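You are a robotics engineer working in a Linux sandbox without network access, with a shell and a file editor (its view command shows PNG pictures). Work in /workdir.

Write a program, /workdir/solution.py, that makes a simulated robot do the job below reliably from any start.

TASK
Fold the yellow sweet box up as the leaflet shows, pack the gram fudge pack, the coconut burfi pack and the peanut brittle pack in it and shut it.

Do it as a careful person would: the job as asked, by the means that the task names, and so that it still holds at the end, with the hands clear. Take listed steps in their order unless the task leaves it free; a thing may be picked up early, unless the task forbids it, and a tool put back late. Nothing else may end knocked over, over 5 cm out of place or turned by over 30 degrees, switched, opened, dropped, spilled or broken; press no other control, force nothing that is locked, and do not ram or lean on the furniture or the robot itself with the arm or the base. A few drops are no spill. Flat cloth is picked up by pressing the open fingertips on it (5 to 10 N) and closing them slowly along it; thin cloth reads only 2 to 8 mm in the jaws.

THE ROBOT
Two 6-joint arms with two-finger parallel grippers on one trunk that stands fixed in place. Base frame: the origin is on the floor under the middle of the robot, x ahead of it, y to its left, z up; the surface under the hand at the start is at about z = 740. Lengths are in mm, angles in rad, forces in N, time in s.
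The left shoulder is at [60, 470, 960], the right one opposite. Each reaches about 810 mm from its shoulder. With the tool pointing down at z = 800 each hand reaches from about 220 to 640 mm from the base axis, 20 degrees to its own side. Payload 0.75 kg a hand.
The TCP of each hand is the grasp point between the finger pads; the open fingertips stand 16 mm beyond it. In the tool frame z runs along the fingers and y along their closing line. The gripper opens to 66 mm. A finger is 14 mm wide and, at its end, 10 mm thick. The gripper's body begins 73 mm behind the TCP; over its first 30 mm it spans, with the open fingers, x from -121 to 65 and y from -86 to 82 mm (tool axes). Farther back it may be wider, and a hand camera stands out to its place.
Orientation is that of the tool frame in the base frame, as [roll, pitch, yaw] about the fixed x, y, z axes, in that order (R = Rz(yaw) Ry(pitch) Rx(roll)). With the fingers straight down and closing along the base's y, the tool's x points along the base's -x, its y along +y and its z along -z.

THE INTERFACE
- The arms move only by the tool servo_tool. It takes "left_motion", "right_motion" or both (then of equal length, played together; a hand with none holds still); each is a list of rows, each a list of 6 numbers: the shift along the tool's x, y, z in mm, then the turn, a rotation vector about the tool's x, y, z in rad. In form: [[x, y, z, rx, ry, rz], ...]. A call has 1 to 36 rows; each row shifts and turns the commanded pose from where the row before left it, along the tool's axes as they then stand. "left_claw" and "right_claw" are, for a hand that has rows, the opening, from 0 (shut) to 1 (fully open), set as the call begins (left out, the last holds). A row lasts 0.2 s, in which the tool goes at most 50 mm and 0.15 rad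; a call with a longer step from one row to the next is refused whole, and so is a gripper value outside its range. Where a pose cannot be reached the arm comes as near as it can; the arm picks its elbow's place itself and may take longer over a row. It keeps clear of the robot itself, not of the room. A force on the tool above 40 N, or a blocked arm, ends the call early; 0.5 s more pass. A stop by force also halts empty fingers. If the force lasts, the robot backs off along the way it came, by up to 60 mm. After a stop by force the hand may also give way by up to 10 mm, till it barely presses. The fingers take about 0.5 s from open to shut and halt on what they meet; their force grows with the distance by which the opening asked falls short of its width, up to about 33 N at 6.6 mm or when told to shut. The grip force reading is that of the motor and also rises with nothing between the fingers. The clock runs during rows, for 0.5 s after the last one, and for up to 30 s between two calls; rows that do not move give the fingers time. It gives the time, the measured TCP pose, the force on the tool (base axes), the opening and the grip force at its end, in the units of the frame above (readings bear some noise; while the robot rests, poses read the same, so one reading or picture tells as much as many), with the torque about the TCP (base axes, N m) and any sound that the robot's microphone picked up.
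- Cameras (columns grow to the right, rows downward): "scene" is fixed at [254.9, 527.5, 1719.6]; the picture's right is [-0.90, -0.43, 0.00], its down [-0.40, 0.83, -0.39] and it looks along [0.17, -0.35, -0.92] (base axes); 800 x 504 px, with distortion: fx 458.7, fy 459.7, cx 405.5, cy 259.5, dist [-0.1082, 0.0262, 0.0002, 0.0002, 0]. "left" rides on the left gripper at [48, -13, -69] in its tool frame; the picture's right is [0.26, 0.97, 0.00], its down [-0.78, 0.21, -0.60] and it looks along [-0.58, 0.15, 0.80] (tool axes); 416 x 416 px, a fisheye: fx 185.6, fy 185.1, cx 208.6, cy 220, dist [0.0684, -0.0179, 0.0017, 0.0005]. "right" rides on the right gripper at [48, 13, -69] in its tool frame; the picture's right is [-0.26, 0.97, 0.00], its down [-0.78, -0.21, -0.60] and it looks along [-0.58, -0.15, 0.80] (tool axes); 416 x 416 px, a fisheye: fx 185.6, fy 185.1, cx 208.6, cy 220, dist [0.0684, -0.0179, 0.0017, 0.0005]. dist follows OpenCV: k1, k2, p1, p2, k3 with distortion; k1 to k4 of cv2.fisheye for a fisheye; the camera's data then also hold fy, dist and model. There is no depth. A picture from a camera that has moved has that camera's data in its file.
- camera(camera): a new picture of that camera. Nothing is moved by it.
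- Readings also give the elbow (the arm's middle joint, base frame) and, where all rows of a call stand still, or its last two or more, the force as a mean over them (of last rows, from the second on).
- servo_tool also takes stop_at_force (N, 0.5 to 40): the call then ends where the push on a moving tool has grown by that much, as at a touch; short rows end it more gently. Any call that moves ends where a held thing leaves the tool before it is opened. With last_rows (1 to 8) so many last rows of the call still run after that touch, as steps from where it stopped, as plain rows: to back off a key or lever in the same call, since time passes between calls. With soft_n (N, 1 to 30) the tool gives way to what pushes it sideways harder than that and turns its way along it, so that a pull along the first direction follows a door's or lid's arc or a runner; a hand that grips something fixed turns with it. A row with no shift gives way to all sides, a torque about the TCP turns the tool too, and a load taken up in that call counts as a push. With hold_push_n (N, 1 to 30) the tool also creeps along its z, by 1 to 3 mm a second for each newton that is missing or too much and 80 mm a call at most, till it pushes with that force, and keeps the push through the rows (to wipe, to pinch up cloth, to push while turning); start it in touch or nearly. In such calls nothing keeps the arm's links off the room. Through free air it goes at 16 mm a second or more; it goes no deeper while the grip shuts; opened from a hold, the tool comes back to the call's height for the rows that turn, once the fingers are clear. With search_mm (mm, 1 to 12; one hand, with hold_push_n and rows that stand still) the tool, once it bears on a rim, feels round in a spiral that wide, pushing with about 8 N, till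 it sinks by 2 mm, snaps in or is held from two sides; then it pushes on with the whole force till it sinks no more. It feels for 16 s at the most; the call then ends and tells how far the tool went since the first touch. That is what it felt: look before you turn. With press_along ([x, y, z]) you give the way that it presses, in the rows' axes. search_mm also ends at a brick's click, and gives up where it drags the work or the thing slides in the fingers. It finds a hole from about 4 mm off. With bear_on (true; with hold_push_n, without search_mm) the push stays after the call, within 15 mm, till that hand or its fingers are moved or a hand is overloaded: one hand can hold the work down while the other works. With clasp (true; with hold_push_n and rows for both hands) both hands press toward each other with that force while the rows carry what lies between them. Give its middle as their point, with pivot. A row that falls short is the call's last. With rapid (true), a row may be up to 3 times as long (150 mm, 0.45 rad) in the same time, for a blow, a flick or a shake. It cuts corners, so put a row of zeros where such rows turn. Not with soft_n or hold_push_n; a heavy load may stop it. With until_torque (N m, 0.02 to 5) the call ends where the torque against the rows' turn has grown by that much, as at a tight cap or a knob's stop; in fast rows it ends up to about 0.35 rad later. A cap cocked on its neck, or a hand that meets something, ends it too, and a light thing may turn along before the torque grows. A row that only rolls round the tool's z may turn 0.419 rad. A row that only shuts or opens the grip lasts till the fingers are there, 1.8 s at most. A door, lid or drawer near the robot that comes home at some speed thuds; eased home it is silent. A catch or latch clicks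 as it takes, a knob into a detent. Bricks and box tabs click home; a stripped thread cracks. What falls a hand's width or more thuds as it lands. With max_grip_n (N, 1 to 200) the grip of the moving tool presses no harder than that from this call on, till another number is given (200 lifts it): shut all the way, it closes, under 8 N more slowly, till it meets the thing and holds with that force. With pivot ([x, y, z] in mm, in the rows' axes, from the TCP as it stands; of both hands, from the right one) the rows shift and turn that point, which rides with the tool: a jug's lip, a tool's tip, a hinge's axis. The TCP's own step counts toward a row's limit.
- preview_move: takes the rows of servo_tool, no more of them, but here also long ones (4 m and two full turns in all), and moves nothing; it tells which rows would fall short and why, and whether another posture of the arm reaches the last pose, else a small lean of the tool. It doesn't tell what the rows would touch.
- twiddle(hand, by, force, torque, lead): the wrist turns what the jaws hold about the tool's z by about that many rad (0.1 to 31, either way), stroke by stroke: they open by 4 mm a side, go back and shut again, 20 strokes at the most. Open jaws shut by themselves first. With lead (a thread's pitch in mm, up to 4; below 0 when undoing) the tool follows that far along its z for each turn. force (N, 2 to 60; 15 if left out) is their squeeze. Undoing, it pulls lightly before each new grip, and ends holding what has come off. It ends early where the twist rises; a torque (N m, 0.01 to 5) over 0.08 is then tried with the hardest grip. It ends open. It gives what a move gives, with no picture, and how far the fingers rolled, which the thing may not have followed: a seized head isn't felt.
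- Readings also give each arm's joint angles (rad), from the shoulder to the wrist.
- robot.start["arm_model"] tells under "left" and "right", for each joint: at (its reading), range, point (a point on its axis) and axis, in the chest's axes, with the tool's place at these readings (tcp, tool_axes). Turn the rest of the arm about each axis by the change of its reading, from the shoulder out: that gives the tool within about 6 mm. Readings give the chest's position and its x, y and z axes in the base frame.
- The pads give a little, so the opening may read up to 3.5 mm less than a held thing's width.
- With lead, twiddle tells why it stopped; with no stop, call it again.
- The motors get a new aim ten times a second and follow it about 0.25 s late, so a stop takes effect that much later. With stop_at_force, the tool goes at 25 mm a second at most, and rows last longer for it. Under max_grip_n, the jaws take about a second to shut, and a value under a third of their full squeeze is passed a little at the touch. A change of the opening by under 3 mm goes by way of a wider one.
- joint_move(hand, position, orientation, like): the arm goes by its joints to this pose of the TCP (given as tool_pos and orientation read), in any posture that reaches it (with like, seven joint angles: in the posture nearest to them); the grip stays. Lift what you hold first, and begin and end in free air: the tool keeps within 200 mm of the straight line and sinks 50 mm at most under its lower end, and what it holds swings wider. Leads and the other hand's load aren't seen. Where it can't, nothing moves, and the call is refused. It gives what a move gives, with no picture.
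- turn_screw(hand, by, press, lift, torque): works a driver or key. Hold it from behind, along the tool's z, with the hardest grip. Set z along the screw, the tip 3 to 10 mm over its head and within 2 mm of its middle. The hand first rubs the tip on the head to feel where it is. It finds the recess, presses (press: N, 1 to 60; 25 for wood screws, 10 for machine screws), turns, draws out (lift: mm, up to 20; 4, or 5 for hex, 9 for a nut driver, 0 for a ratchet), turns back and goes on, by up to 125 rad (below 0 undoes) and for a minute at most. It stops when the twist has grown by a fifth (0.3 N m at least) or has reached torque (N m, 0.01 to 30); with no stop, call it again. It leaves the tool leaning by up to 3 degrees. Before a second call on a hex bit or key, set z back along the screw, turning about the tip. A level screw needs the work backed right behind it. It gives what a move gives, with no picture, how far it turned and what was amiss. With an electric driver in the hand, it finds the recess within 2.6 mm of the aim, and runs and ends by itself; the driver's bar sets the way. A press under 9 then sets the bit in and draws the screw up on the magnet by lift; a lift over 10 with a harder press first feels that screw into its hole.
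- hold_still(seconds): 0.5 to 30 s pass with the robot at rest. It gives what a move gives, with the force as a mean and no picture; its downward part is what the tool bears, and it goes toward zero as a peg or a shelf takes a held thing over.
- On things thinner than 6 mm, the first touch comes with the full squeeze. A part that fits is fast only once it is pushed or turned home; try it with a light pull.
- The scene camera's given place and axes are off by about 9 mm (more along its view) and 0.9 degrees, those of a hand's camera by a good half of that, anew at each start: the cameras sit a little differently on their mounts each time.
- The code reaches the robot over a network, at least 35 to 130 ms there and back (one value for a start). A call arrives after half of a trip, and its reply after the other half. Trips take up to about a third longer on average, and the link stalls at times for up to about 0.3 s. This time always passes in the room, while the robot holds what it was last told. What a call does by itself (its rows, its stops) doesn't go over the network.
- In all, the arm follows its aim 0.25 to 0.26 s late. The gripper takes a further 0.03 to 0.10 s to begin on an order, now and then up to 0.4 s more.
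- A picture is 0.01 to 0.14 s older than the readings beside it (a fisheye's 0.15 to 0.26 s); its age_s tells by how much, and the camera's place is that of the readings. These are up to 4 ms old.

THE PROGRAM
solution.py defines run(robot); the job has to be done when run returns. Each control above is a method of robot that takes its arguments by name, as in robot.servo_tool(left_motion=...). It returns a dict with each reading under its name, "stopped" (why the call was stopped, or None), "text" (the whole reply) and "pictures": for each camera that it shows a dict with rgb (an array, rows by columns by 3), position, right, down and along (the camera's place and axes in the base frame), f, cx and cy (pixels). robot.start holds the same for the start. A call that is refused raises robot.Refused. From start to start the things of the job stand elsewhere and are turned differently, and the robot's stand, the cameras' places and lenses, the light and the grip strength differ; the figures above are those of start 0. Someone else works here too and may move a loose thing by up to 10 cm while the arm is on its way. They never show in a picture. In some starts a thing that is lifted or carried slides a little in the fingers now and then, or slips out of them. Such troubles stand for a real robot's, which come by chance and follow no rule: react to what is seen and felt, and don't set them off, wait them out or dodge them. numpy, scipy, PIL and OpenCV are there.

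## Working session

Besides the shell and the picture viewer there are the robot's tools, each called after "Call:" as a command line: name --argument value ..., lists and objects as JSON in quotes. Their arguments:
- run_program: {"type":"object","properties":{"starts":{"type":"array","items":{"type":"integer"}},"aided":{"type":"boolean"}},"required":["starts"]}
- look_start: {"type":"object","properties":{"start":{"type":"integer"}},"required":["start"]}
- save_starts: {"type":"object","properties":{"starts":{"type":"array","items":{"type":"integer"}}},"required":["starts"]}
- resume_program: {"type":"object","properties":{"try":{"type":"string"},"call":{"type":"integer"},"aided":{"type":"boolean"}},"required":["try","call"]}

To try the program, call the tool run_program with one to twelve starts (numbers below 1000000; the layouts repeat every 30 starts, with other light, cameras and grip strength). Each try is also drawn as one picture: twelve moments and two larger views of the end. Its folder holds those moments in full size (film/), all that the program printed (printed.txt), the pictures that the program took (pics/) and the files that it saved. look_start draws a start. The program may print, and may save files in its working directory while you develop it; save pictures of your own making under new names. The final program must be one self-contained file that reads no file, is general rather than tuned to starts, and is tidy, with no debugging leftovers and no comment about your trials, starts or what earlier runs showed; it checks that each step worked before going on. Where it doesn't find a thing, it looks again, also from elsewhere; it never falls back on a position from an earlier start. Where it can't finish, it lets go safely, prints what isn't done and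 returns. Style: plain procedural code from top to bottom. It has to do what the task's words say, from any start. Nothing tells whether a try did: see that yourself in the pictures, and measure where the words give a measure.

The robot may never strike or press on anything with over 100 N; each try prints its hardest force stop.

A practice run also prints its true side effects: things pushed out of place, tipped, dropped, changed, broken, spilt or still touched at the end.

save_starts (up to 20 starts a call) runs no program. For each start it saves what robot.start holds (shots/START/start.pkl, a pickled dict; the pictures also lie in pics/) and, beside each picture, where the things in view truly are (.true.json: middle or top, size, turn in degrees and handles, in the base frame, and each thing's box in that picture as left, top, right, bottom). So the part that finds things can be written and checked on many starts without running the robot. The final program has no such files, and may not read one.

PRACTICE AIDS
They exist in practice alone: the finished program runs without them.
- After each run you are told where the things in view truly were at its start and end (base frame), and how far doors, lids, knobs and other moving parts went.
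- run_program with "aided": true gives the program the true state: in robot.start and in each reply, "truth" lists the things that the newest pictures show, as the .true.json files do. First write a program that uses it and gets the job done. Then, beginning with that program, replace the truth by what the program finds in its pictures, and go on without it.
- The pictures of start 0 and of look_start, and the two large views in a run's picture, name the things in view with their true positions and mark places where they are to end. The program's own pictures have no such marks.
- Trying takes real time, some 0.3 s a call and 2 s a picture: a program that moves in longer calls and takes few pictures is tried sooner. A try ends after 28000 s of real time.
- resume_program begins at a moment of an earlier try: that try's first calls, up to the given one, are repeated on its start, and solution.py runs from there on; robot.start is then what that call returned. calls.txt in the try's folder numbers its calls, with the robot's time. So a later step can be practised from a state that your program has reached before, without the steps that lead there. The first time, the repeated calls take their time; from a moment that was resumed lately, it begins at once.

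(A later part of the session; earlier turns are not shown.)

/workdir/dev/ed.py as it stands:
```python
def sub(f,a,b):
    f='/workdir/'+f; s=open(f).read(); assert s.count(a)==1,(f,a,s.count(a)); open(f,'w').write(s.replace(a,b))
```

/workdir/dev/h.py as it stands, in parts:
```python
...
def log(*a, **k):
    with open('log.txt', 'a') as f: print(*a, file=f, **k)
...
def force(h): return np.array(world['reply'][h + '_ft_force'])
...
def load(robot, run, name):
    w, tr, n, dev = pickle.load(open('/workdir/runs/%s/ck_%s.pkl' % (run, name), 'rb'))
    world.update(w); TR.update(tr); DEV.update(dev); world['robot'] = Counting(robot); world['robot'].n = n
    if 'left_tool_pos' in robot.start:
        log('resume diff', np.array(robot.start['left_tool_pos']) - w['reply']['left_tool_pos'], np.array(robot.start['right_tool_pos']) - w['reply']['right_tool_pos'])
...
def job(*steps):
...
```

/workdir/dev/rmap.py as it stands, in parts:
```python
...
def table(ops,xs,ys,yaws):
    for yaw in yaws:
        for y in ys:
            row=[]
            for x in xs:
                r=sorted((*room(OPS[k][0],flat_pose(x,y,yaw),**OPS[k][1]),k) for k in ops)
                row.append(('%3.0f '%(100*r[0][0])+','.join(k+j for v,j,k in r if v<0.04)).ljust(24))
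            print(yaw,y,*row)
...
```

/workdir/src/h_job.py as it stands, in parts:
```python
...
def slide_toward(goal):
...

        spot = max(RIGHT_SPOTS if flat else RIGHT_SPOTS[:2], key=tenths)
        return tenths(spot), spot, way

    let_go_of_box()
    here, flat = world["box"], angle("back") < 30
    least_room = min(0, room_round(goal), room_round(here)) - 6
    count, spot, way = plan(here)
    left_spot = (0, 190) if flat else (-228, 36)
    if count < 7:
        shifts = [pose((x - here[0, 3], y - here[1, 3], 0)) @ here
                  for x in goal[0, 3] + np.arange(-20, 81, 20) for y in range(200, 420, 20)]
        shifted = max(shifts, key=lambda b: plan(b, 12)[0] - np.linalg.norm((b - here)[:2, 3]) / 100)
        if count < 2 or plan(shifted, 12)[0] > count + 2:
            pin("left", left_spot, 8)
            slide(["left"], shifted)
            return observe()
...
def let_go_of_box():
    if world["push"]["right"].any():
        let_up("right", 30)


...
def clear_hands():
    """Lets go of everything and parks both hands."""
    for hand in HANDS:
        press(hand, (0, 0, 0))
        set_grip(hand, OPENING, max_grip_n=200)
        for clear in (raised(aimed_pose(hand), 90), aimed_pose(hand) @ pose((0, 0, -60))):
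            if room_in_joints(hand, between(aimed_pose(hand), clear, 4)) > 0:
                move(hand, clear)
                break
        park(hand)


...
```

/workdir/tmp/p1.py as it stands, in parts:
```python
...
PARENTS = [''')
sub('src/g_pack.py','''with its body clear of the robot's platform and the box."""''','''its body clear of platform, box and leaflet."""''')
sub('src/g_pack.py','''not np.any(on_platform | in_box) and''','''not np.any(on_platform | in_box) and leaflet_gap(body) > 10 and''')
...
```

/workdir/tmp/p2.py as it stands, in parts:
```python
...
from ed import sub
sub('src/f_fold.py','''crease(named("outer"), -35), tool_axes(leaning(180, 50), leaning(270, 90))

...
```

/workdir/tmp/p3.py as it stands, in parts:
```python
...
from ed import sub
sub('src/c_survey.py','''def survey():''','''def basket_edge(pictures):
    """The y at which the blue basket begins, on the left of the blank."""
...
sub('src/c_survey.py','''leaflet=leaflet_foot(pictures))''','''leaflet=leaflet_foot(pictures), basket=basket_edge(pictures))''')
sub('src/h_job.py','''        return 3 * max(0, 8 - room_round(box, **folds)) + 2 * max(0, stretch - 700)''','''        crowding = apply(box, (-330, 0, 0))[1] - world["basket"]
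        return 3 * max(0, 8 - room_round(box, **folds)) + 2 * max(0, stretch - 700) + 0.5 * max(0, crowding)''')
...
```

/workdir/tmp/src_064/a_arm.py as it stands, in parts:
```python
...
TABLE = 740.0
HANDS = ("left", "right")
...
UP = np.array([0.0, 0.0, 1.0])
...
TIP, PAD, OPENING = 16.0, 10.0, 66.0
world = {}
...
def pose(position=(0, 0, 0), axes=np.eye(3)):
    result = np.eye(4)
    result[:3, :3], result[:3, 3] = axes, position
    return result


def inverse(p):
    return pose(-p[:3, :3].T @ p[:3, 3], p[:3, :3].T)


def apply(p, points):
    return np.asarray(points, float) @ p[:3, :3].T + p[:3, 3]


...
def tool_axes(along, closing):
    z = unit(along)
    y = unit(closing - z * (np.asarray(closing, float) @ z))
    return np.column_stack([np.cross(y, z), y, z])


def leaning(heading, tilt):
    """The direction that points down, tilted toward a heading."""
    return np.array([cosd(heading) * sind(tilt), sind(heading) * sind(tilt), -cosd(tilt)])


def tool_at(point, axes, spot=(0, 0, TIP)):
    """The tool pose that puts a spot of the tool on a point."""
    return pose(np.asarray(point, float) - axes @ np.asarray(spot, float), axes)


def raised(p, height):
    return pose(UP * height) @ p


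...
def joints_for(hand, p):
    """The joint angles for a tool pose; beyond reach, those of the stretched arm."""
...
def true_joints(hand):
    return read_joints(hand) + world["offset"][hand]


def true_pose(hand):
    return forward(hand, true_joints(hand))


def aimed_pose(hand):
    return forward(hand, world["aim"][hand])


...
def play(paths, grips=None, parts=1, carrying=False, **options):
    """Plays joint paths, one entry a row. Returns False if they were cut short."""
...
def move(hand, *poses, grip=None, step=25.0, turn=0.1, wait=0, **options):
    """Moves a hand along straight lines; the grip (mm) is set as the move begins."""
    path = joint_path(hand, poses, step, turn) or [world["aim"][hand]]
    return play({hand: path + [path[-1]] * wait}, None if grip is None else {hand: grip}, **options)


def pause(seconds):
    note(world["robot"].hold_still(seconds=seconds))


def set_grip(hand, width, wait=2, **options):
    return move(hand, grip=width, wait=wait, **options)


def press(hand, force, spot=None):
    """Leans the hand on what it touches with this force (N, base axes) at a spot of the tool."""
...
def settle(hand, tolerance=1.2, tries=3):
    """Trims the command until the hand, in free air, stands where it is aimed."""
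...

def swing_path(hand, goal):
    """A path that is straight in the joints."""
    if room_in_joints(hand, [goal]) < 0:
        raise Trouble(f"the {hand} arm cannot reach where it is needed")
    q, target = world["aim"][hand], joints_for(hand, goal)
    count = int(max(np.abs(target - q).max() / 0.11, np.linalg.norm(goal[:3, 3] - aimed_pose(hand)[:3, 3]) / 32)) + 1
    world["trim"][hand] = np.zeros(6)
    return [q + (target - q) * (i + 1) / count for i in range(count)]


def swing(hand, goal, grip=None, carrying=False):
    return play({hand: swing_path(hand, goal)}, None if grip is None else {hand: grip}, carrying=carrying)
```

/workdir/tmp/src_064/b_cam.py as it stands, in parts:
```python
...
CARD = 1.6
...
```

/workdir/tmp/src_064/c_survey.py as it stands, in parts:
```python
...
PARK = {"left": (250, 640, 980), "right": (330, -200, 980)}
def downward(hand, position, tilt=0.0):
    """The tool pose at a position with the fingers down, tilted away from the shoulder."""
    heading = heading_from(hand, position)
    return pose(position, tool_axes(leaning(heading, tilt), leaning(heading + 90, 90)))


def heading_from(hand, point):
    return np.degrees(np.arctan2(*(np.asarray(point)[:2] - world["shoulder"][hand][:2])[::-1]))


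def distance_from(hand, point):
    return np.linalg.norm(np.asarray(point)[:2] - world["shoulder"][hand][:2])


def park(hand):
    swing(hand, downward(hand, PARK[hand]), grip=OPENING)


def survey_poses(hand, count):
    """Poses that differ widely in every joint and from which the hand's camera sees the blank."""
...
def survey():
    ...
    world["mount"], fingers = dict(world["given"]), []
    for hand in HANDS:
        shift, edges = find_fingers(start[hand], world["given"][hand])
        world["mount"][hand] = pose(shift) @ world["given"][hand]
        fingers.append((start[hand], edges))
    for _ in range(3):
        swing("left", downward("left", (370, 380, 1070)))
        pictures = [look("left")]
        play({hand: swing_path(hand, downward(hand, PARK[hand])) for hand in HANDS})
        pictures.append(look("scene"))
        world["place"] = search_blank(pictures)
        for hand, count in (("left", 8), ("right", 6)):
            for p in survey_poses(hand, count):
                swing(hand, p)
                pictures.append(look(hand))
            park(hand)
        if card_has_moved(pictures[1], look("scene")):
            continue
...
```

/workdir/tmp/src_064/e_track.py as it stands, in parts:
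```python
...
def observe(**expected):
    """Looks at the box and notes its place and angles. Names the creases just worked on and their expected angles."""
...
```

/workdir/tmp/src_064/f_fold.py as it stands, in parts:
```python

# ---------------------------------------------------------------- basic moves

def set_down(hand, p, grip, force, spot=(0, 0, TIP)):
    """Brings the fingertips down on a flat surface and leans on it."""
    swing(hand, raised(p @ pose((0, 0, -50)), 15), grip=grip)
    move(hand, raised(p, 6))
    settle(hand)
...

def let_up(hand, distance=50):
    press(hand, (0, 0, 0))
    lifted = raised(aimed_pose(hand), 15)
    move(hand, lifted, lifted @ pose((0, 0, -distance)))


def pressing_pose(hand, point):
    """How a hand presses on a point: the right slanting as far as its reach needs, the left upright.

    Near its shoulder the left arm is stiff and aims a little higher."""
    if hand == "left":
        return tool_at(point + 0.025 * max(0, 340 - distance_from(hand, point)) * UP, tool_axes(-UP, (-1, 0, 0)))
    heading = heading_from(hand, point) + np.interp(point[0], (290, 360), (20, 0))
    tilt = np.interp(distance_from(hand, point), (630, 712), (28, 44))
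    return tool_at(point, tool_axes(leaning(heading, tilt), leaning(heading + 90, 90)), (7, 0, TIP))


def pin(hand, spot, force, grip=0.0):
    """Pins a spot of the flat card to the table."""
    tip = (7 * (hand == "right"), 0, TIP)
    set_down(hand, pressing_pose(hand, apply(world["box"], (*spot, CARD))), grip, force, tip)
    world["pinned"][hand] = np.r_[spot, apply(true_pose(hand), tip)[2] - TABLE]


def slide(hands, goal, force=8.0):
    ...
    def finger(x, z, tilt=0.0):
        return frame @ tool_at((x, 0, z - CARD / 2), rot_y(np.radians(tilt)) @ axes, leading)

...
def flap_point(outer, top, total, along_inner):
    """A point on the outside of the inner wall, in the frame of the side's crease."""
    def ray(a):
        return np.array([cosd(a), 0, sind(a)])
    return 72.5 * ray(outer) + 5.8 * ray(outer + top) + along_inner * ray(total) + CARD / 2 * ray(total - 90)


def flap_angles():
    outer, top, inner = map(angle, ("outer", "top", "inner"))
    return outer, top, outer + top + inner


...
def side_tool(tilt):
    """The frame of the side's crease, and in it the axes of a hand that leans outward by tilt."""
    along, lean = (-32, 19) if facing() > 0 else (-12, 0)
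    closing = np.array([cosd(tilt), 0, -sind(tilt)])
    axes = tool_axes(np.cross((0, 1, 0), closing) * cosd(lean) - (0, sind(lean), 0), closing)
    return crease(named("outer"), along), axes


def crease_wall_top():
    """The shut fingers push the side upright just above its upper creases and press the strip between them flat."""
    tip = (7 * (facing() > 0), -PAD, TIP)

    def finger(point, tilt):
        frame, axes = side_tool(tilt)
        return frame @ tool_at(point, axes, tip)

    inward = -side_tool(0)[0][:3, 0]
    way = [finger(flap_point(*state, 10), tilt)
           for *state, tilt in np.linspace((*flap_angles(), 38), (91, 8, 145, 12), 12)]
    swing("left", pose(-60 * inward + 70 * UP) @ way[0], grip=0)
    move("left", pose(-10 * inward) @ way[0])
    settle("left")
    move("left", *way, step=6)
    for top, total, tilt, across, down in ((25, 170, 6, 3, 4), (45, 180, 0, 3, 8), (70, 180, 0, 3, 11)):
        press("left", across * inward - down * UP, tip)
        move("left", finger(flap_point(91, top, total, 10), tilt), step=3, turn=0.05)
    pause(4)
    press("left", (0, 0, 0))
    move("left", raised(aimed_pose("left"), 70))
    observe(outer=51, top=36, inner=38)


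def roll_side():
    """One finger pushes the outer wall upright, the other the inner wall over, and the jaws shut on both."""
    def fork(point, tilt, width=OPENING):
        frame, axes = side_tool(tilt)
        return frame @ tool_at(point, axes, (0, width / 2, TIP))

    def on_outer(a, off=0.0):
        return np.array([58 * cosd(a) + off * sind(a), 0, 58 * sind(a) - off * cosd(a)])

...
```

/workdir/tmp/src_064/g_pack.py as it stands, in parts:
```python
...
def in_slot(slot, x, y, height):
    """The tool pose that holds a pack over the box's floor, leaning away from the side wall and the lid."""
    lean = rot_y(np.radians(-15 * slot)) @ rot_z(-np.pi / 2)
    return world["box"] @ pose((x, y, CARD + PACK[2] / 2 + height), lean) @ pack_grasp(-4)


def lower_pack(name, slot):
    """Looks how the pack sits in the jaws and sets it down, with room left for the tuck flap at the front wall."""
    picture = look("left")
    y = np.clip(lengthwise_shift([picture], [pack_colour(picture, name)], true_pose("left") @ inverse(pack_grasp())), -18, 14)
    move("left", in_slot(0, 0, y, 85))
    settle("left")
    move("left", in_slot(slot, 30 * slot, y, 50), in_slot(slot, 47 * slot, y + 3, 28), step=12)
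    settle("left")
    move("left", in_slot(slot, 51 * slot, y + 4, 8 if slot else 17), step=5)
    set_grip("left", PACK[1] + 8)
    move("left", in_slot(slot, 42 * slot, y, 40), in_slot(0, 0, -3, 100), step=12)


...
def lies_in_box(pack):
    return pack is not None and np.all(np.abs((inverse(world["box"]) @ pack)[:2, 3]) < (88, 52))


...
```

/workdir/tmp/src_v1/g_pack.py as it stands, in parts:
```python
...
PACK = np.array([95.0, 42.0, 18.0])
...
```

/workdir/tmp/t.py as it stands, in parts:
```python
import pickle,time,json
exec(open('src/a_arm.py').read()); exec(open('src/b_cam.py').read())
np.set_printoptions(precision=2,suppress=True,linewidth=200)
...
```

```bash
cd /workdir; grep -E "^[0-9]|STOP|place" runs/064_start10/log.txt | cut -c1-150; f() { ./tr $1 $2 $3 400 | sed -E 's/(lfe|lbe|rfe|rbe|lw|rw|lid|b)=[-0-9]* //g' | cut -c1-150; }; f 064_start10 160 181; f 064_start10 196 209
```

```text
place [264.8 288.4 -77.9] edge 0.0 leaflet 636.5 basket 738.8 true [264.0, 292.0, 741.0] -77.0
01 c66 t117  (265 289 -78)  A 0.99 ERR 0 1 -0
02 c96 t159 slide_toward (308 361 -86)  A 0.99 ERR 0 1 0
03 c111 t178 hold_box (306 358 -86)  A 0.99 ERR 1 1 0
04 c131 t217 lift_wing (308 356 -86) lw=37 A 0.99 ERR 0 1 -0
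05 c159 t283 overfold_back_wall (305 355 -85) b=89 lbe=-37 lw=-4 rbe=-38 A 0.98 ERR 1 0 0
  STOP 178 row 3 (left hand): the force on the tool passed its limit at 40 N  raise_walls>move_box>slide_toward>slide
06 c190 t327 slide_toward (311 353 -86) b=88 lbe=-37 lw=-4 rbe=-39 A 0.98 ERR 1 1 0
  STOP 207 row 4 (left hand): the force on the tool passed its limit at 40 N  raise_walls>move_box>slide_toward>slide
07 c219 t365 slide_toward (320 351 -87) b=88 lbe=-36 lw=-4 rbe=-38 A 0.99 ERR 1 1 0
  STOP 233 row 4 (left hand): the force on the tool passed its limit at 40 N  raise_walls>move_box>slide_toward>slide
08 c245 t399 slide_toward (330 351 -88) b=88 lbe=-37 lw=-4 rbe=-38 A 0.99 ERR 0 1 -0
  STOP 259 row 4 (left hand): the force on the tool passed its limit at 40 N  raise_walls>move_box>slide_toward>slide
09 c271 t432 slide_toward (339 350 -89) b=88 lbe=-36 lw=-4 rbe=-38 A 0.99 ERR 1 0 -0
  STOP 287 row 4 (left hand): the force on the tool passed its limit at 40 N  raise_walls>move_box>slide_toward>slide
10 c299 t469 slide_toward (351 350 -91) b=87 lbe=-36 lw=-4 rbe=-39 A 0.98 ERR -0 1 -0
11 c338 t525 slide_toward (393 369 -94) b=86 lbe=-37 lw=-4 rbe=-38 A 0.99,0.98 ERR 1 1 -0
  STOP 351 row 3 (left hand): the force on the tool passed its limit at 40 N  raise_walls>move_box>slide_toward>slide
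12 c363 t558 slide_toward (395 367 -95) b=86 lbe=-36 lw=-4 rbe=-39 A 0.98 ERR 1 1 -0
  STOP 380 row 7 (left hand): the force on the tool passed its limit at 40 N  raise_walls>move_box>slide_toward>slide
13 c392 t594 slide_toward (403 367 -97) b=86 lbe=-37 lw=-4 rbe=-38 A 0.98 ERR 1 0 -0
14 c421 t635 slide_toward (415 370 -100) b=85 lbe=-36 lw=-4 rbe=-38 A 0.98 ERR 1 0 -0
160 r press 6 tip [214.6 7.3 11.8] miss [1.1 3.1 6.2] F [5.7 -2.9 -1.] g 65.8 | box [302, 360, 741] yaw -84 tilt 0
161 r let_up 3 tip [231. -2. 37.6] miss [1.2 -0.8 -7.6] F [-15.2 8. -4.6] g 65.8 | box [302, 360, 741] yaw -84 tilt 0
162 r swing 4 tip [239.7 27.4 63.6] miss [-1.7 0.3 3.1] F [-13.9 8.1 -5.4] g 0.0 | box [302, 360, 741] yaw -84 tilt 0
163 r set_down 3 tip [213.5 45.6 21.] miss [-1.7 2.6 9.] F [14.4 -8.2 3.8] g 0.0 | box [302, 360, 741] yaw -84 tilt 0
164 r settle 1 tip [214. 43.4 14.2] miss [-1.3 0.4 2.3] F [2.9 -1.5 4.1] g 0.0 | box [302, 360, 741] yaw -84 tilt 0
165 r settle 1 tip [215.4 42.1 10.3] miss [0.1 -0.7 -1.6] F [-3. 1.5 3.5] g 0.0 | box [302, 360, 741] yaw -84 tilt 0
166 r settle 1 tip [215.2 42.5 11.5] miss [-0. -0.3 -0.3] F [2. -3.4 -4.1] g 0.0 | box [302, 360, 741] yaw -84 tilt 0
167 r set_down 2 tip [214.9 43.5 7.7] miss [-0.3 0.6 1.7] F [4.1 -2.8 4.2] g 0.0 | box [302, 360, 741] yaw -84 tilt 0
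168 r press 4 tip [216.8 41.9 4.9] miss [1.5 -0.8 -0.9] F [-3.2 1.1 11.4] g 0.0 | box [302, 358, 741] yaw -85 tilt 0
169 l swing 9 tip [-223.4 34.9 65.3] miss [4.3 -0.9 -2.7] F [3. -7.8 2.2] g 0.0 | box [301, 358, 741] yaw -85 tilt 0
170 l set_down 3 tip [-224.8 36.6 7.3] miss [3. 0.7 -1.7] F [-1.8 3.4 3.8] g 0.0 | box [301, 358, 741] yaw -85 tilt 0
171 l settle 1 tip [-227.2 37. 8.8] miss [0.7 0.9 -0.1] F [-1.8 8.8 -6.8] g 0.0 | box [301, 358, 741] yaw -85 tilt 0
172 l settle 1 tip [-228.3 37.2 9.] miss [-0.2 1.1 0.1] F [-3.6 8.4 -5.9] g 0.0 | box [301, 358, 741] yaw -85 tilt 0
173 l settle 1 tip [-228.2 37. 9.3] miss [-0.1 0.9 0.4] F [-1.8 1.9 -7.6] g 0.0 | box [301, 357, 741] yaw -85 tilt 0
174 l set_down 2 tip [-227.3 35.1 2.4] miss [0.7 -0.9 -0.5] F [2.2 -4.4 10.9] g 0.0 | box [301, 357, 741] yaw -85 tilt 0
175 l press 4 tip [-227.3 35.2 2.2] miss [0.7 -0.8 -0.7] F [-0.7 1.3 18.5] g 0.0 | box [301, 357, 741] yaw -85 tilt 0
176 l press 2 tip [-227.3 35.4 2.2] miss [0.7 -0.6 -0.7] F [-1.5 -9.8 15.4] g 0.0 | box [301, 357, 741] yaw -85 tilt 0
177 r press 2 tip [218.2 43.1 5.] miss [2.8 0.3 -0.8] F [2.2 -6. 12.5] g 0.0 | box [302, 357, 741] yaw -85 tilt 0
178 l slide 20 tip [-225.5 47.9 2.4] miss [-32.7 -236.3 0.2] F [-0.7 8.1 3.7] g 0.7 | box [309, 357, 741] yaw -85 tilt 0
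178 r slide 20 tip [219.6 48.3 5.6] miss [9.8 -48.1 1.3] F [0.1 1.4 1.2] g 0.0 | box [309, 357, 741] yaw -85 tilt 0
179 l press 2 tip [-226.2 35.2 2.4] miss [-0. 0. 0.] F [-0.6 6.7 3.1] g 0.7 | box [309, 357, 741] yaw -85 tilt 0
180 l let_up 6 tip [-225.6 30.8 134.6] miss [0.6 -4.4 -2.8] F [1.1 0.3 -7.] g 0.1 | box [309, 357, 741] yaw -85 tilt 0
181 r press 2 tip [218.2 45.6 6.] miss [-0.6 0.1 0.4] F [-14.5 8.2 -4.3] g 0.0 | box [309, 357, 741] yaw -85 tilt 0
196 r set_down 2 tip [214. 44.1 10.1] miss [-1.2 1.1 4.] F [4.8 -3. 4.2] g 0.0 | box [309, 357, 741] yaw -85 tilt 0
197 r press 4 tip [216.4 41.6 5.1] miss [1.1 -1.3 -0.8] F [-8.8 5.6 9.5] g 0.0 | box [309, 356, 741] yaw -85 tilt 0
198 l swing 9 tip [-225.5 31.4 65.8] miss [2.4 -4.4 -2.] F [3. -7.7 2.9] g 0.0 | box [309, 356, 741] yaw -85 tilt 0
199 l set_down 3 tip [-228.2 33.7 8.7] miss [-0.2 -2.2 -0.1] F [0.1 3.4 3.9] g 0.0 | box [309, 356, 741] yaw -85 tilt 0
200 l settle 1 tip [-227.5 33.6 6.6] miss [0.4 -2.4 -2.1] F [1.6 -5.4 3.2] g 0.0 | box [309, 356, 741] yaw -85 tilt 0
201 l settle 1 tip [-227.9 35.7 10.] miss [0.1 -0.2 1.2] F [-0.9 -2.4 -7.8] g 0.0 | box [309, 356, 741] yaw -85 tilt 0
202 l settle 1 tip [-228.2 36.4 8.8] miss [-0.2 0.4 0.] F [0.4 -4.3 6.] g 0.0 | box [309, 355, 741] yaw -85 tilt 0
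203 l set_down 2 tip [-228.1 37.3 2.6] miss [-0.1 1.3 -0.2] F [0.1 -3.3 6.1] g 0.0 | box [309, 355, 741] yaw -85 tilt 0
204 l press 4 tip [-228.1 37.4 2.3] miss [-0. 1.3 -0.5] F [-2. 3.9 16.5] g 0.0 | box [309, 355, 741] yaw -85 tilt 0
205 l press 2 tip [-228.1 37.5 2.3] miss [-0. 1.4 -0.5] F [-0.3 -10.7 12.2] g 0.0 | box [309, 355, 741] yaw -85 tilt 0
206 r press 2 tip [218. 42.8 5.1] miss [2.6 -0.1 -0.7] F [-6.2 -0.8 8.1] g 0.0 | box [310, 355, 741] yaw -85 tilt 0
207 l slide 19 tip [-226.2 52.4 2.3] miss [-29.3 -224.7 -0.] F [-1. 6.9 5.8] g 0.6 | box [317, 355, 741] yaw -86 tilt 0
207 r slide 19 tip [219.5 48.1 5.5] miss [12.4 -43.8 1.] F [1.5 -2. -0.2] g 0.0 | box [317, 355, 741] yaw -86 tilt 0
208 l press 2 tip [-226.8 39.3 2.3] miss [-0. -0.1 0.] F [0.4 3.2 1.6] g 0.6 | box [317, 355, 741] yaw -86 tilt 0
209 l let_up 6 tip [-225.4 34.6 135.] miss [1.2 -4.5 -2.3] F [0.9 -0.9 -7.] g 0.0 | box [317, 355, 741] yaw -86 tilt 0
```

```bash
cd /workdir; for s in 4 1 13 17 51 16 26; do echo "== $s"; grep -E "held c|pack[0-9]|STOP" runs/064_start$s/log.txt | grep -v "held thing left" | grep -E "held|pack_box|STOP" | cut -c1-130; done; grep -h STOP runs/064_start25/log.txt | head -1; ls runs/064_start4
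```

```text
== 4
  held c818 2 true [ 0.6 -0.1 -3.9]
  pack06 c837 pack_box gram (386 387 24) ERR 0 -0 0 z 751 tilt 0
  held c871 2 true [ 0.3 -0.2 -4.4]
  pack09 c888 pack_box coconut (432 292 25) ERR 1 -2 0 z 751 tilt 0
  held c901 0 true [-1.3 -0.1  1.5]
  pack11 c917 pack_box peanut (409 341 25) ERR 1 -0 0 z 751 tilt 0
== 1
  held c773 -4 true [-1.8  0.6  3.8]
  pack05 c791 pack_box gram (380 391 24) ERR -2 1 1 z 751 tilt 0
  held c825 2 true [ 0.3  1.1 -2.7]
  pack08 c843 pack_box coconut (427 301 26) ERR 1 0 0 z 751 tilt 0
  held c875 0 true [-0.   1.1  0.3]
  pack11 c894 pack_box peanut (406 348 26) ERR -0 1 1 z 751 tilt 0
== 13
  held c697 0 true [-0.9 -1.6 -1.1]
  pack05 c716 pack_box gram (386 384 24) ERR 2 -1 1 z 751 tilt 0
  held c749 -6 true [-2.7 -1.3 -3.7]
  pack08 c768 pack_box coconut (426 311 26) ERR 0 -2 -0 z 751 tilt 0
  held c801 4 true [-0.4 -1.4 -5.6]
  pack11 c821 pack_box peanut (421 357 25) ERR 6 1 -0 z 762 tilt 35
== 17
  STOP 4 row 4 (right hand): the force on the tool passed its limit at 40 N  survey
  held c687 0 true [-0.5  0.6 -0.7]
  pack06 c704 pack_box gram (382 392 26) ERR -2 -1 1 z 751 tilt 0
  held c738 0 true [-1.7 -0.7 -1.9]
  pack09 c756 pack_box coconut (429 296 29) ERR 1 -2 1 z 751 tilt 0
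  held c771 2 true [1.7 0.3 0.1]
  pack11 c789 pack_box peanut (402 345 28) ERR 0 -0 1 z 751 tilt 0
== 51
  held c703 -4 true [-2.2  1.9  3.5]
  pack05 c723 pack_box gram (382 383 23) ERR -1 0 -0 z 751 tilt 0
  held c757 2 true [ 1.1  0.9 -2.9]
  pack08 c778 pack_box coconut (426 293 26) ERR 2 0 0 z 751 tilt 0
  held c811 -2 true [ 0.5  2.2 -1.8]
  pack11 c828 pack_box peanut (404 339 24) ERR -0 1 1 z 751 tilt 0
== 16
  STOP 453 row 2 (left hand): the force on the tool passed its limit at 40 N  fold_side>roll_side
  held c784 4 true [ 3.   0.3 -4. ]
  pack06 c801 pack_box gram (385 396 24) ERR 0 1 -0 z 751 tilt 0
  held c836 4 true [ 2.2  0.2 -4.9]
  pack09 c856 pack_box coconut (427 298 24) ERR 2 -1 0 z 751 tilt 0
  held c891 4 true [ 2.1  0.3 -4.2]
  pack12 c911 pack_box peanut (406 348 25) ERR 1 0 1 z 751 tilt 0
== 26
  STOP 203 row 3 (left hand): the force on the tool passed its limit at 40 N  raise_walls>move_box>slide_toward>slide
  held c798 2 true [-2.3 -0.2 -5.5]
  pack06 c815 pack_box gram (383 393 25) ERR -1 -0 1 z 751 tilt 0
  held c848 4 true [ 1.  -0.3 -5.9]
  pack09 c864 pack_box coconut (429 294 26) ERR 0 -1 -0 z 751 tilt 0
  held c896 -8 true [-0.8  0.8 -7.1]
  pack12 c915 pack_box peanut (397 336 25) ERR 0 -1 1 z 751 tilt 0
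  STOP 201 row 7 (left hand): the force on the tool passed its limit at 40 N  raise_walls>move_box>slide_toward>slide
cal.pkl
calls.txt
ck_01.pkl
ck_02.pkl
ck_03.pkl
ck_04.pkl
ck_05.pkl
ck_06.pkl
ck_07.pkl
ck_08.pkl
ck_09.pkl
ck_10.pkl
ck_11.pkl
ck_12.pkl
ck_13.pkl
ck_14.pkl
ck_15.pkl
ck_16.pkl
ck_17.pkl
ck_18.pkl
ck_19.pkl
ck_20.pkl
ck_21.pkl
ck_22.pkl
ck_23.pkl
ck_24.pkl
ck_25.pkl
ck_26.pkl
ck_27.pkl
ck_28.pkl
ck_29.pkl
ck_30.pkl
ck_31.pkl
ck_32.pkl
ck_33.pkl
ck_34.pkl
ck_35.pkl
ck_36.pkl
ck_37.pkl
ck_38.pkl
ck_39.pkl
ck_40.pkl
film
film.png
held_01.pkl
held_02.pkl
held_03.pkl
log.txt
obs_01.pkl
obs_02.pkl
obs_03.pkl
obs_04.pkl
obs_05.pkl
obs_06.pkl
obs_07.pkl
obs_08.pkl
obs_09.pkl
obs_10.pkl
obs_11.pkl
obs_12.pkl
obs_13.pkl
obs_14.pkl
obs_15.pkl
obs_16.pkl
obs_17.pkl
obs_18.pkl
obs_19.pkl
obs_20.pkl
obs_21.pkl
obs_22.pkl
obs_23.pkl
obs_24.pkl
obs_25.pkl
obs_26.pkl
obs_27.pkl
obs_28.pkl
obs_29.pkl
obs_30.pkl
obs_31.pkl
obs_32.pkl
obs_33.pkl
obs_34.pkl
obs_35.pkl
obs_36.pkl
obs_37.pkl
obs_38.pkl
obs_39.pkl
obs_40.pkl
pics
pk_01.pkl
pk_02.pkl
pk_03.pkl
pk_04.pkl
pk_05.pkl
pk_06.pkl
pk_07.pkl
pk_08.pkl
pk_09.pkl
pk_10.pkl
pk_11.pkl
printed.txt
solution.py
trace.txt
```

```bash
cd /workdir; sed -n 1,8p runs/064_start17/calls.txt | cut -c1-400; python3 - <<'E'
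import json,glob,pickle
for f in sorted(glob.glob('runs/064_start17/pics/*.json'))[:5]:
    d=json.load(open(f)); print(f,{k:d[k] for k in d if k in('position','along')})
E
cat dev/e*.py | tail -0; ls dev; cat runs/064_start17/printed.txt | head
```

```text
1 2.9 s servo_tool
2 4.0 s hold_still
3 4.2 s camera
4 5.6 s servo_tool
5 5.7 s camera
6 13.6 s servo_tool
7 14.7 s hold_still
8 14.8 s camera
runs/064_start17/pics/000_left.json {'position': [269.5, 368.5, 1076.6], 'along': [0.5733, 0.1543, -0.8046]}
runs/064_start17/pics/000_right.json {'position': [307.2, 20.8, 1053.9], 'along': [0.5712, -0.162, -0.8047]}
runs/064_start17/pics/000_scene.json {'position': [160.0, 10.3, 1777.9], 'along': [0.1799, 0.1918, -0.9648]}
runs/064_start17/pics/003_left.json {'position': [323.0, 380.6, 1135.3], 'along': [0.5834, -0.0089, -0.8122]}
runs/064_start17/pics/006_scene.json {'position': [160.0, 10.3, 1777.9], 'along': [0.1799, 0.1918, -0.9648]}
blue.py
blue2.py
dry.py
dry_old.py
dryall
e1.py
e10.py
e11.py
e12.py
e13.py
e14.py
e15.py
e16.py
e17.py
e18.py
e19.py
e2.py
e20.py
e21.py
e22.py
e23.py
e24.py
e25.py
e3.py
e4.py
e5.py
e6.py
e60.py
e7.py
e8.py
e9.py
ed.py
h.py
h_old.py
leaf.py
leaf2.py
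lib0.py
lib1.py
mont.py
off.py
p0.py
pk.py
pkall.py
rmap.py
rolls.py
tk.py
tops.py
topv.py
vis0.py
```

```bash
cd /workdir; ls runs/064_start17/film | head -20; ls shots | head -40; python3 - <<'E'
import pickle,numpy as np
import glob
for s in (17,):
    try:
        d=pickle.load(open(f'shots/{s}/start.pkl','rb'))
        print({k:v for k,v in d.items() if 'right' in k or 'left' in k})
    except Exception as e: print(e)
c=pickle.load(open('runs/064_start17/cal.pkl','rb'))
for p in c['pics'][:3]: print(p['name'],{h:np.round(q,2) for h,q in p['joints'].items()})
for p,e in c['fingers']: print(p['name'],{h:np.round(q,2) for h,q in p['joints'].items()})
E
```

```text
00_0s.png
01_49s.png
02_98s.png
03_145s.png
04_241s.png
05_372s.png
06_583s.png
07_789s.png
08_988s.png
09_1162s.png
10_1444s.png
11_1775s.png
0
1
10
11
12
13
14
15
16
17
18
19
2
20
21
22
23
24
25
26
27
28
29
3
4
5
6
7
8
9
{'left_tool_pos': [316.9, 381.3, 1007.7], 'left_orientation': [3.138, -0.005, 3.14], 'left_ft_force': [0.0, 0.2, 0.6], 'left_moment': [0.0, -0.01, -0.02], 'left_finger_gap': 66.0, 'left_grasp_force': 0.1, 'left_joint angles': [0.333, -0.265, 0.0, 2.03, -0.002, 1.384, 0.33], 'left_elbow': [38.4, 476.9, 1265.7], 'right_tool_pos': [353.6, 7.0, 983.8], 'right_orientation': [-3.13, -0.008, -3.14], 'right_ft_force': [-0.8, -0.8, -0.6], 'right_moment': [-0.22, 0.15, 0.0], 'right_finger_gap': 65.9, 'right_grasp_force': 0.1, 'right_joint angles': [1.019, 1.002, 0.0, 0.187, 0.0, 1.969, 1.016], 'right_elbow': [210.3, -225.2, 1072.9]}
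left {'left': array([ 0.28, -0.11,  1.67,  0.  ,  1.59,  0.  ]), 'right': array([1.02, 0.99, 0.18, 0.  , 1.97, 1.02])}
scene {'left': array([ 0.07, -0.16,  1.78,  0.  ,  1.53, -0.  ]), 'right': array([0.98, 1.  , 0.09, 0.  , 2.07, 0.85])}
left {'left': array([ 0.43, -0.11,  2.49, -0.71,  0.58, -1.83]), 'right': array([0.98, 1.  , 0.09, 0.  , 2.07, 0.85])}
left {'left': array([ 0.33, -0.27,  2.03, -0.  ,  1.38,  0.33]), 'right': array([1.02, 1.  , 0.19, 0.  , 1.97, 1.02])}
right {'left': array([ 0.33, -0.27,  2.03, -0.  ,  1.38,  0.33]), 'right': array([1.02, 1.  , 0.19, 0.  , 1.97, 1.02])}
```

View /workdir/runs/064_start17/pics/006_scene.png

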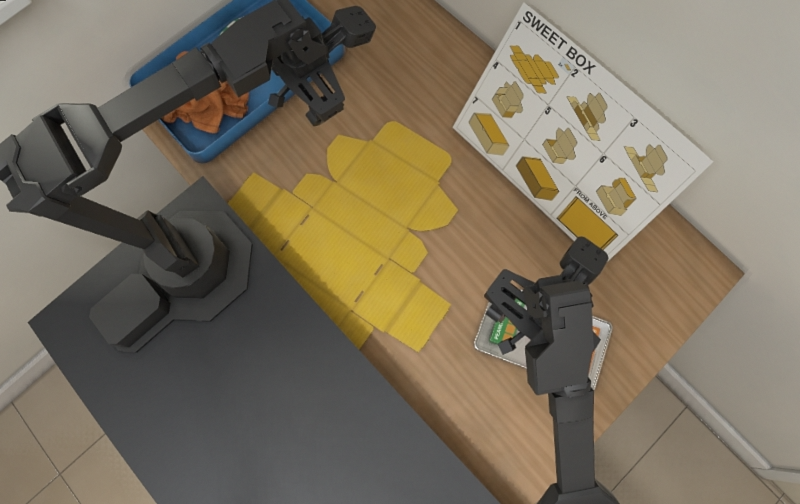

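```bash
cd /workdir; python3 - <<'E'
import pickle,numpy as np
print([ (s,round(pickle.load(open(f'shots/{s}/start.pkl','rb'))['right_joint angles'][3],2)) for s in range(30)])
E
cat > dev/e61.py <<'E'

def run(robot):
    load(robot, '064_start10', '05')
    def exp():
        let_go_of_box()
        park('right')
        start = apply(world['box'], (-228, 36, CARD))
        goal = start + (-0, 0, 0)
        for label, step, rows, back in (('single', 8, 1, 0), ('slow', 3, 8, 0), ('fast', 10, 4, 0)):
            a = np.array([321., 470 + 0, 741.6]); 
            a = np.array([345., 470., 740.]) if False else start
            log('variant', label)
            pin('left', (-228, 36), 8)
            p0 = apply(world['box'], world['pinned']['left'])
            press('left', 8 * (np.array([0.2, 0, 0]) - UP))
            for k in range(int(40 / step / rows + 0.5)):
                way = [joints_for('left', pressing_pose('left', p0 + (step * (k * rows + i + 1), 0, 0))) for i in range(rows)]
                ok = play({'left': way})
                log(label, k, ok, 'F', force('left'), 'miss', (true_pose('left') - aimed_pose('left'))[:3, 3], 'dq', np.degrees(true_joints('left') - world['aim']['left']).round(2).tolist())
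                if not ok: break
            if ok:
                n = 8
                way = [joints_for('left', pressing_pose('left', p0 + (40 - 40 * (i + 1) / n, 0, 0))) for i in range(n)]
                press('left', 8 * (np.array([-0.2, 0, 0]) - UP))
                ok = play({'left': way})
                log('back', ok, 'F', force('left'), 'miss', (true_pose('left') - aimed_pose('left'))[:3, 3])
            let_up('left', 120)
            observe()
    job(exp)
E
./b dev/e61.py
```

```text
[(0, 0.84), (1, 0.59), (2, 1.16), (3, 0.32), (4, 0.71), (5, 0.91), (6, 1.81), (7, 1.34), (8, 0.99), (9, 1.12), (10, 0.86), (11, 1.13), (12, 0.92), (13, 0.73), (14, 1.63), (15, 0.69), (16, 1.13), (17, 0.19), (18, 1.76), (19, 1.15), (20, 1.01), (21, 0.41), (22, 0.58), (23, 1.39), (24, 0.76), (25, 0.79), (26, 0.84), (27, 1.87), (28, 1.05), (29, 1.07)]
```

Call:
resume_program --try "064_start10" --call 159 --aided true

```text
start 10: the program ran to its end; ended at 375 s after 61 calls; force stops 2, the hardest at 40 N; side effects: none; picture: runs/065_start10/film.png
truly, at the start (base frame, mm): yellow sweet box middle [264.0, 292.0, 741.0], turned -77.0 degrees; gram fudge pack middle [501.0, 97.0, 753.0], turned 174.0 degrees; yellow sweet box inside top [268.0, 293.0, 742.0], turned -77.0 degrees; coconut burfi pack middle [490.0, 23.0, 753.0], turned 169.0 degrees; peanut brittle pack middle [479.0, -51.0, 753.0], turned 173.0 degrees; yellow sweet box right inner wall middle [311.0, 86.0, 741.0], turned to 0.0 degrees (shut 90.0, open 0.0); yellow sweet box right wall top middle [302.0, 124.0, 741.0], turned to 0.0 degrees (shut 90.0, open 0.0); yellow sweet box left back ear middle [330.0, 432.0, 741.0], turned to 0.0 degrees (shut 90.0, open 0.0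); yellow sweet box right outer wall middle [294.0, 162.0, 741.0], turned to 0.0 degrees (shut 90.0, open 0.0); yellow sweet box back wall middle [359.0, 314.0, 741.0], turned to -0.0 degrees (shut 90.0, open 0.0); yellow sweet box left outer wall middle [234.0, 422.0, 741.0], turned to 0.0 degrees (shut 90.0, open 0.0); yellow sweet box right front ear middle [197.0, 152.0, 741.0], turned to -0.0 degrees (shut 90.0, open 0.0); small steel tray middle [490.0, 23.0, 744.0], turned 172.0 degrees; yellow sweet box left wall top middle [225.0, 460.0, 741.0], turned to 0.0 degrees (shut 90.0, open 0.0); yellow sweet box left lid wing middle [428.0, 447.0, 741.0], turned to 0.0 degrees (shut 90.0, open 0.0); yellow sweet box lid middle [453.0, 335.0, 741.0], turned to -0.0 degrees (shut 90.0, open 0.0)
truly, at the end (base frame, mm): yellow sweet box middle [334.0, 359.0, 741.0], turned -86.0 degrees; gram fudge pack middle [501.0, 97.0, 753.0], turned 174.0 degrees; yellow sweet box inside top [338.0, 360.0, 742.0], turned -86.0 degrees; coconut burfi pack middle [490.0, 23.0, 753.0], turned 169.0 degrees; peanut brittle pack middle [479.0, -51.0, 753.0], turned 173.0 degrees; yellow sweet box left lid wing middle [400.0, 479.0, 874.0], turned to -4.0 degrees (shut 90.0, open 0.0); yellow sweet box tuck flap middle [415.0, 365.0, 965.0], turned to 0.2 degrees (shut 90.0, open 0.0); yellow sweet box lid middle [406.0, 364.0, 873.0], turned to -1.8 degrees (shut 90.0, open 0.0); yellow sweet box left front ear middle [229.0, 474.0, 741.0], turned to 0.2 degrees (shut 90.0, open 0.0); yellow sweet box front wall middle [237.0, 352.0, 741.0], turned to 0.0 degrees (shut 90.0, open 0.0); yellow sweet box left outer wall middle [324.0, 492.0, 741.0], turned to 0.0 degrees (shut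 90.0, open 0.0); yellow sweet box left back ear middle [406.0, 481.0, 775.0], turned to -37.9 degrees (shut 90.0, open 0.0); yellow sweet box left wall top middle [321.0, 531.0, 741.0], turned to -0.0 degrees (shut 90.0, open 0.0); yellow sweet box back wall middle [397.0, 364.0, 778.0], turned to 86.0 degrees (shut 90.0, open 0.0); yellow sweet box left inner wall middle [319.0, 570.0, 741.0], turned to 0.0 degrees (shut 90.0, open 0.0); yellow sweet box right lid wing middle [414.0, 250.0, 874.0], turned to 0.2 degrees (shut 90.0, open 0.0)
truly, parts that move: yellow sweet box right inner wall turns from 90 (shut) to 0 (open) degrees: 0 at the start, 0 to 0.9 on the way, 0.3 at the end; yellow sweet box right wall top turns from 90 (shut) to 0 (open) degrees: 0 at the start, -0.7 to 0.1 on the way, -0.3 at the end; yellow sweet box left back ear turns from 90 (shut) to 0 (open) degrees: 0 at the start, -69.1 to 0.1 on the way, -37.9 at the end; yellow sweet box right outer wall turns from 90 (shut) to 0 (open) degrees: 0 at the start, -0.4 to 1 on the way, 0 at the end; yellow sweet box back wall turns from 90 (shut) to 0 (open) degrees: -0 at the start, -0.1 to 135.4 on the way, 86 at the end; yellow sweet box left outer wall turns from 90 (shut) to 0 (open) degrees: 0 at the start, 0 to 0.2 on the way, 0 at the end; yellow sweet box right front ear turns from 90 (shut) to 0 (open) degrees: -0 at the start, -0 to 1.4 on the way, 1.3 at the end; yellow sweet box left wall top turns from 90 (shut) to 0 (open) degrees: 0 at the start, -0.2 to 0 on the way, -0 at the end
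```

```bash
cd /workdir; cut -c1-170 runs/065_start10/log.txt; grep -E " l (press|exp|pin)" runs/065_start10/trace.txt | head -0; ./tr 065_start10 160 230 400 | grep -E "press" | sed -E 's/(lfe|lbe|rfe|rbe|lw|rw|lid|b)=[-0-9]* //g; s/\|.*//' | head -20
```

```text
resume diff [ 0.5 -0.2  0.3] [-0.9  0.4  0. ]
variant single
single 0 True F [-13.8  -0.5  18.2] miss [-6.2 -0.4 -1.2] dq [-0.37, -0.21, 0.96, -0.11, -0.33, 0.19]
  STOP 172 row 1 (left hand): the force on the tool passed its limit at 40 N  exp
single 1 False F [ 0.2 -0.4 -0.2] miss [0. 0. 0.] dq [0.0, 0.0, 0.0, 0.0, 0.0, 0.0]
06 c182 t314 exp (313 356 -86) b=89 lbe=-37 lw=-4 rbe=-38 A 0.98 ERR -0 1 -0
variant slow
slow 0 True F [-15.2  -2.4  17.6] miss [-3.9 -1.3 -0.6] dq [-0.17, -0.21, 0.67, 0.43, -0.15, -0.61]
  STOP 191 row 3 (left hand): the force on the tool passed its limit at 40 N  exp
slow 1 False F [4.4 1.  2.3] miss [0. 0. 0.] dq [0.0, 0.0, 0.0, 0.0, 0.0, 0.0]
07 c201 t344 exp (330 355 -88) b=88 lbe=-37 lw=-4 rbe=-37 A 0.99 ERR 1 0 0
variant fast
fast 0 True F [-13.6  -0.5  14.7] miss [-3.4 -2.1  0.1] dq [0.04, -0.27, 0.54, 0.34, 0.21, 0.3]
back True F [10.1  2.5 -2.5] miss [-3.4 -0.6 -0.3]
08 c220 t375 exp (336 356 -87) b=86 lbe=-37 lw=-4 rbe=-38 A 0.99 ERR 0 1 0
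END c220 t375 b=86 lbe=-38 lw=-4 rbe=-38 | box [334, 359, 741] yaw -86 tilt 0
160 r press 6 tip [213. 6.8 14.4] miss [-0.5 2.6 8.8] F [6.4 -3.6 -0.2] g 66.1 
169 l press 4 tip [-229.2 34.1 2.2] miss [-1.1 -1.9 -0.7] F [-0.6 -0.2 16.] g 0.2 
170 l press 2 tip [-229.2 34.3 2.1] miss [-1.1 -1.7 -0.8] F [-3.3 -8. 13.9] g 0.2 
173 l press 2 tip [-226.6 43.8 2.8] miss [-0.2 0.5 0.] F [-1.1 3.8 -0.4] g 0.2 
188 l press 4 tip [-227.7 35.4 2.4] miss [0.4 -0.7 -0.3] F [-1.5 -0.3 13.5] g 0.0 
189 l press 2 tip [-227.7 35.6 2.4] miss [0.4 -0.5 -0.3] F [0.2 -10.5 10.] g 0.0 
192 l press 2 tip [-225.1 58.3 2.6] miss [0. 0. 0.] F [0.5 -1.7 -0.7] g 0.5 
206 l press 4 tip [-227.7 35.9 2.3] miss [0.3 -0.2 0.2] F [-2.1 3.2 14.9] g 0.0 
207 l press 2 tip [-227.7 36. 2.2] miss [0.3 -0.1 0.1] F [-0.7 -8.9 11.7] g 0.0 
209 l press 2 tip [-224.2 72.4 2.3] miss [2. -3.4 -0.] F [4.2 1.8 16.8] g 0.0 
211 l press 4 tip [-227.1 35.6 3.5] miss [0.9 -0.4 0.7] F [-0.9 -1.6 -5.4] g 0.0 
```

```bash
cd /workdir
python3 - <<'E'
exec(open('dev/ed.py').read())
sub('src/f_fold.py','''def pressing_pose(hand, point):
    """How a hand presses on a point: the right slanting as far as its reach needs, the left upright.

    Near its shoulder the left arm is stiff and aims a little higher."""
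    if hand == "left":
        return tool_at(point + 0.025 * max(0, 340 - distance_from(hand, point)) * UP, tool_axes(-UP, (-1, 0, 0)))
    heading = heading_from(hand, point) + np.interp(point[0], (290, 360), (20, 0))
    tilt = np.interp(distance_from(hand, point), (630, 712), (28, 44))
    return tool_at(point, tool_axes(leaning(heading, tilt), leaning(heading + 90, 90)), (7, 0, TIP))


def pin(hand, spot, force, grip=0.0):
    """Pins a spot of the flat card to the table."""
    tip = (7 * (hand == "right"), 0, TIP)
    set_down(hand, pressing_pose(hand, apply(world["box"], (*spot, CARD))), grip, force, tip)
    world["pinned"][hand] = np.r_[spot, apply(true_pose(hand), tip)[2] - TABLE]
''','''def pressing_pose(hand, point):
    """How a hand presses on a point. The right slants as far as its reach needs.

    Near its shoulder the left arm is stiff: it aims a little higher, and its fingers trail so that they cannot wedge."""
    distance = distance_from(hand, point)
    if hand == "left":
        axes = tool_axes(leaning(180, np.interp(distance, (300, 470), (22, 0))), (-1, 0, 0))
        return tool_at(point + 0.025 * max(0, 340 - distance) * UP, axes, PRESSING_EDGE[hand])
    heading = heading_from(hand, point) + np.interp(point[0], (290, 360), (20, 0))
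    axes = tool_axes(leaning(heading, np.interp(distance, (630, 712), (28, 44))), leaning(heading + 90, 90))
    return tool_at(point, axes, PRESSING_EDGE[hand])


def pin(hand, spot, force, grip=0.0):
    """Pins a spot of the flat card to the table."""
    set_down(hand, pressing_pose(hand, apply(world["box"], (*spot, CARD))), grip, force, PRESSING_EDGE[hand])
    world["pinned"][hand] = np.r_[spot, apply(true_pose(hand), PRESSING_EDGE[hand])[2] - TABLE]
''')
sub('src/f_fold.py','''# ---------------------------------------------------------------- basic moves

''','''# ---------------------------------------------------------------- basic moves

PRESSING_EDGE = {"left": (0, -PAD, TIP), "right": (7, 0, TIP)}


''')
sub('src/f_fold.py','''def let_up(hand, distance=50):
    press(hand, (0, 0, 0))
    lifted = raised(aimed_pose(hand), 15)
    move(hand, lifted, lifted @ pose((0, 0, -distance)))
''','''def let_up(hand, distance):
    """Stops pressing and withdraws: the left hand straight up, the right along its fingers."""
    press(hand, (0, 0, 0))
    lifted = raised(aimed_pose(hand), 15)
    move(hand, lifted, raised(lifted, distance) if hand == "left" else lifted @ pose((0, 0, -distance)))
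''')
sub('src/h_job.py','left_spot = (0, 190) if flat else (-228, 36)','left_spot = (0, 200) if flat else (-231, 42)')
sub('src/f_fold.py','''    inward = -side_tool(0)[0][:3, 0]
    way = [finger(flap_point(*state, 10), tilt)
           for *state, tilt in np.linspace((*flap_angles(), 38), (91, 8, 145, 12), 12)]
    swing("left", pose(-60 * inward + 70 * UP) @ way[0], grip=0)
    move("left", pose(-10 * inward) @ way[0])
    settle("left")
    move("left", *way, step=6)
    for top, total, tilt, across, down in ((25, 170, 6, 3, 4), (45, 180, 0, 3, 8), (70, 180, 0, 3, 11)):
        press("left", across * inward - down * UP, tip)
        move("left", finger(flap_point(91, top, total, 10), tilt), step=3, turn=0.05)
    pause(4)
''','''    inward = -side_tool(0)[0][:3, 0]
    outer, _, total = flap_angles()
    if total - outer < 88:
        way = [finger(flap_point(*state, 10), tilt)
               for *state, tilt in np.linspace((*flap_angles(), 38), (91, 8, 145, 12), 12)]
        swing("left", pose(-60 * inward + 70 * UP) @ way[0], grip=0)
        move("left", pose(-10 * inward) @ way[0])
        settle("left")
        move("left", *way, step=6)
    else:
        way = [finger(flap_point(a, 36, a + 90, 10), 90 - a) for a in np.linspace(outer, 90, 5)]
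        swing("left", way[0] @ pose((0, 0, -80)), grip=0)
        move("left", way[0] @ pose((0, 0, -10)))
        settle("left")
        for p in way:
            move("left", p, step=4, turn=0.05)
            press("left", 3 * p[:3, 2], tip)
    across = 0.0
    for top, total, tilt, down in ((25, 170, 6, 4), (45, 180, 0, 8), (70, 180, 0, 11), (80, 180, 0, 13)):
        across += 0.2 * (2 - (true_pose("left") - aimed_pose("left"))[:3, 3] @ inward)
        press("left", np.clip(across, -1, 2) * inward - down * UP, tip)
        move("left", finger(flap_point(91, top, total, 10), tilt), step=3, turn=0.05)
    pause(4)
''')
sub('src/f_fold.py','''    """The shut fingers push the side upright just above its upper creases and press the strip between them flat."""
''','''    """The shut fingers push the side upright just above its upper creases and press the strip between them flat.

    Where the inner wall already hangs over, they lead the side up by its ridge."""
''')
sub('src/f_fold.py','''    observe(outer=51, top=36, inner=38)''','''    observe(outer=51, top=44, inner=max(32, flap_angles()[2] - outer - 40))''')
sub('src/c_survey.py','''def park(hand):
    swing(hand, downward(hand, PARK[hand]), grip=OPENING)
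''','''def park(hand):
    for _ in range(3):
        if swing(hand, downward(hand, PARK[hand]), grip=OPENING):
            return
''')
sub('src/c_survey.py','''        play({hand: swing_path(hand, downward(hand, PARK[hand])) for hand in HANDS})
''','''        for hand in HANDS:
            park(hand)
''')
sub('src/a_arm.py','''def swing_path(hand, goal):
    """A path that is straight in the joints."""
''','''def swing(hand, goal, grip=None, carrying=False):
    """Moves a hand along a path that is straight in the joints."""
''')
sub('src/a_arm.py','''    return [q + (target - q) * (i + 1) / count for i in range(count)]


def swing(hand, goal, grip=None, carrying=False):
    return play({hand: swing_path(hand, goal)}, None if grip is None else {hand: grip}, carrying=carrying)
''','''    path = [q + (target - q) * (i + 1) / count for i in range(count)]
    return play({hand: path}, None if grip is None else {hand: grip}, carrying=carrying)
''')
sub('src/g_pack.py','''    move("left", in_slot(0, 0, y, 85))
    settle("left")
    move("left", in_slot(slot, 30 * slot, y, 50), in_slot(slot, 47 * slot, y + 3, 28), step=12)
    settle("left")
    move("left", in_slot(slot, 51 * slot, y + 4, 8 if slot else 17), step=5)
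    set_grip("left", PACK[1] + 8)
    move("left", in_slot(slot, 42 * slot, y, 40), in_slot(0, 0, -3, 100), step=12)
''','''    others = [(inverse(world["box"]) @ pack)[0, 3] for pack in world["packs"].values() if lies_in_box(pack)]
    x = 51 * slot if slot else np.clip(sum(others) / 2, -10, 10)
    move("left", in_slot(0, 0, y, 85))
    settle("left")
    move("left", in_slot(slot, x - 21 * slot, y, 50), in_slot(slot, x - 4 * slot, y + 3, 28), step=12)
    settle("left")
    move("left", in_slot(slot, x, y + 4, 8 if slot else 17), step=5)
    set_grip("left", PACK[1] + 8)
    move("left", in_slot(slot, x - 9 * slot, y, 40), in_slot(0, 0, -3, 100), step=12)
''')
E
grep -n "swing_path\|let_up(" src/*.py dev/dry.py dev/h.py
```

```text
src/f_fold.py:17:def let_up(hand, distance):
src/f_fold.py:61:        let_up(hand, 120 if hand == "left" else 20)
src/f_fold.py:346:    let_up("left", 70)
src/g_pack.py:189:    let_up("left", 90)
src/h_job.py:111:        let_up("right", 30)
dev/dry.py:64:    play({hand: swing_path(hand, downward(hand, PARK[hand])) for hand in HANDS})
```

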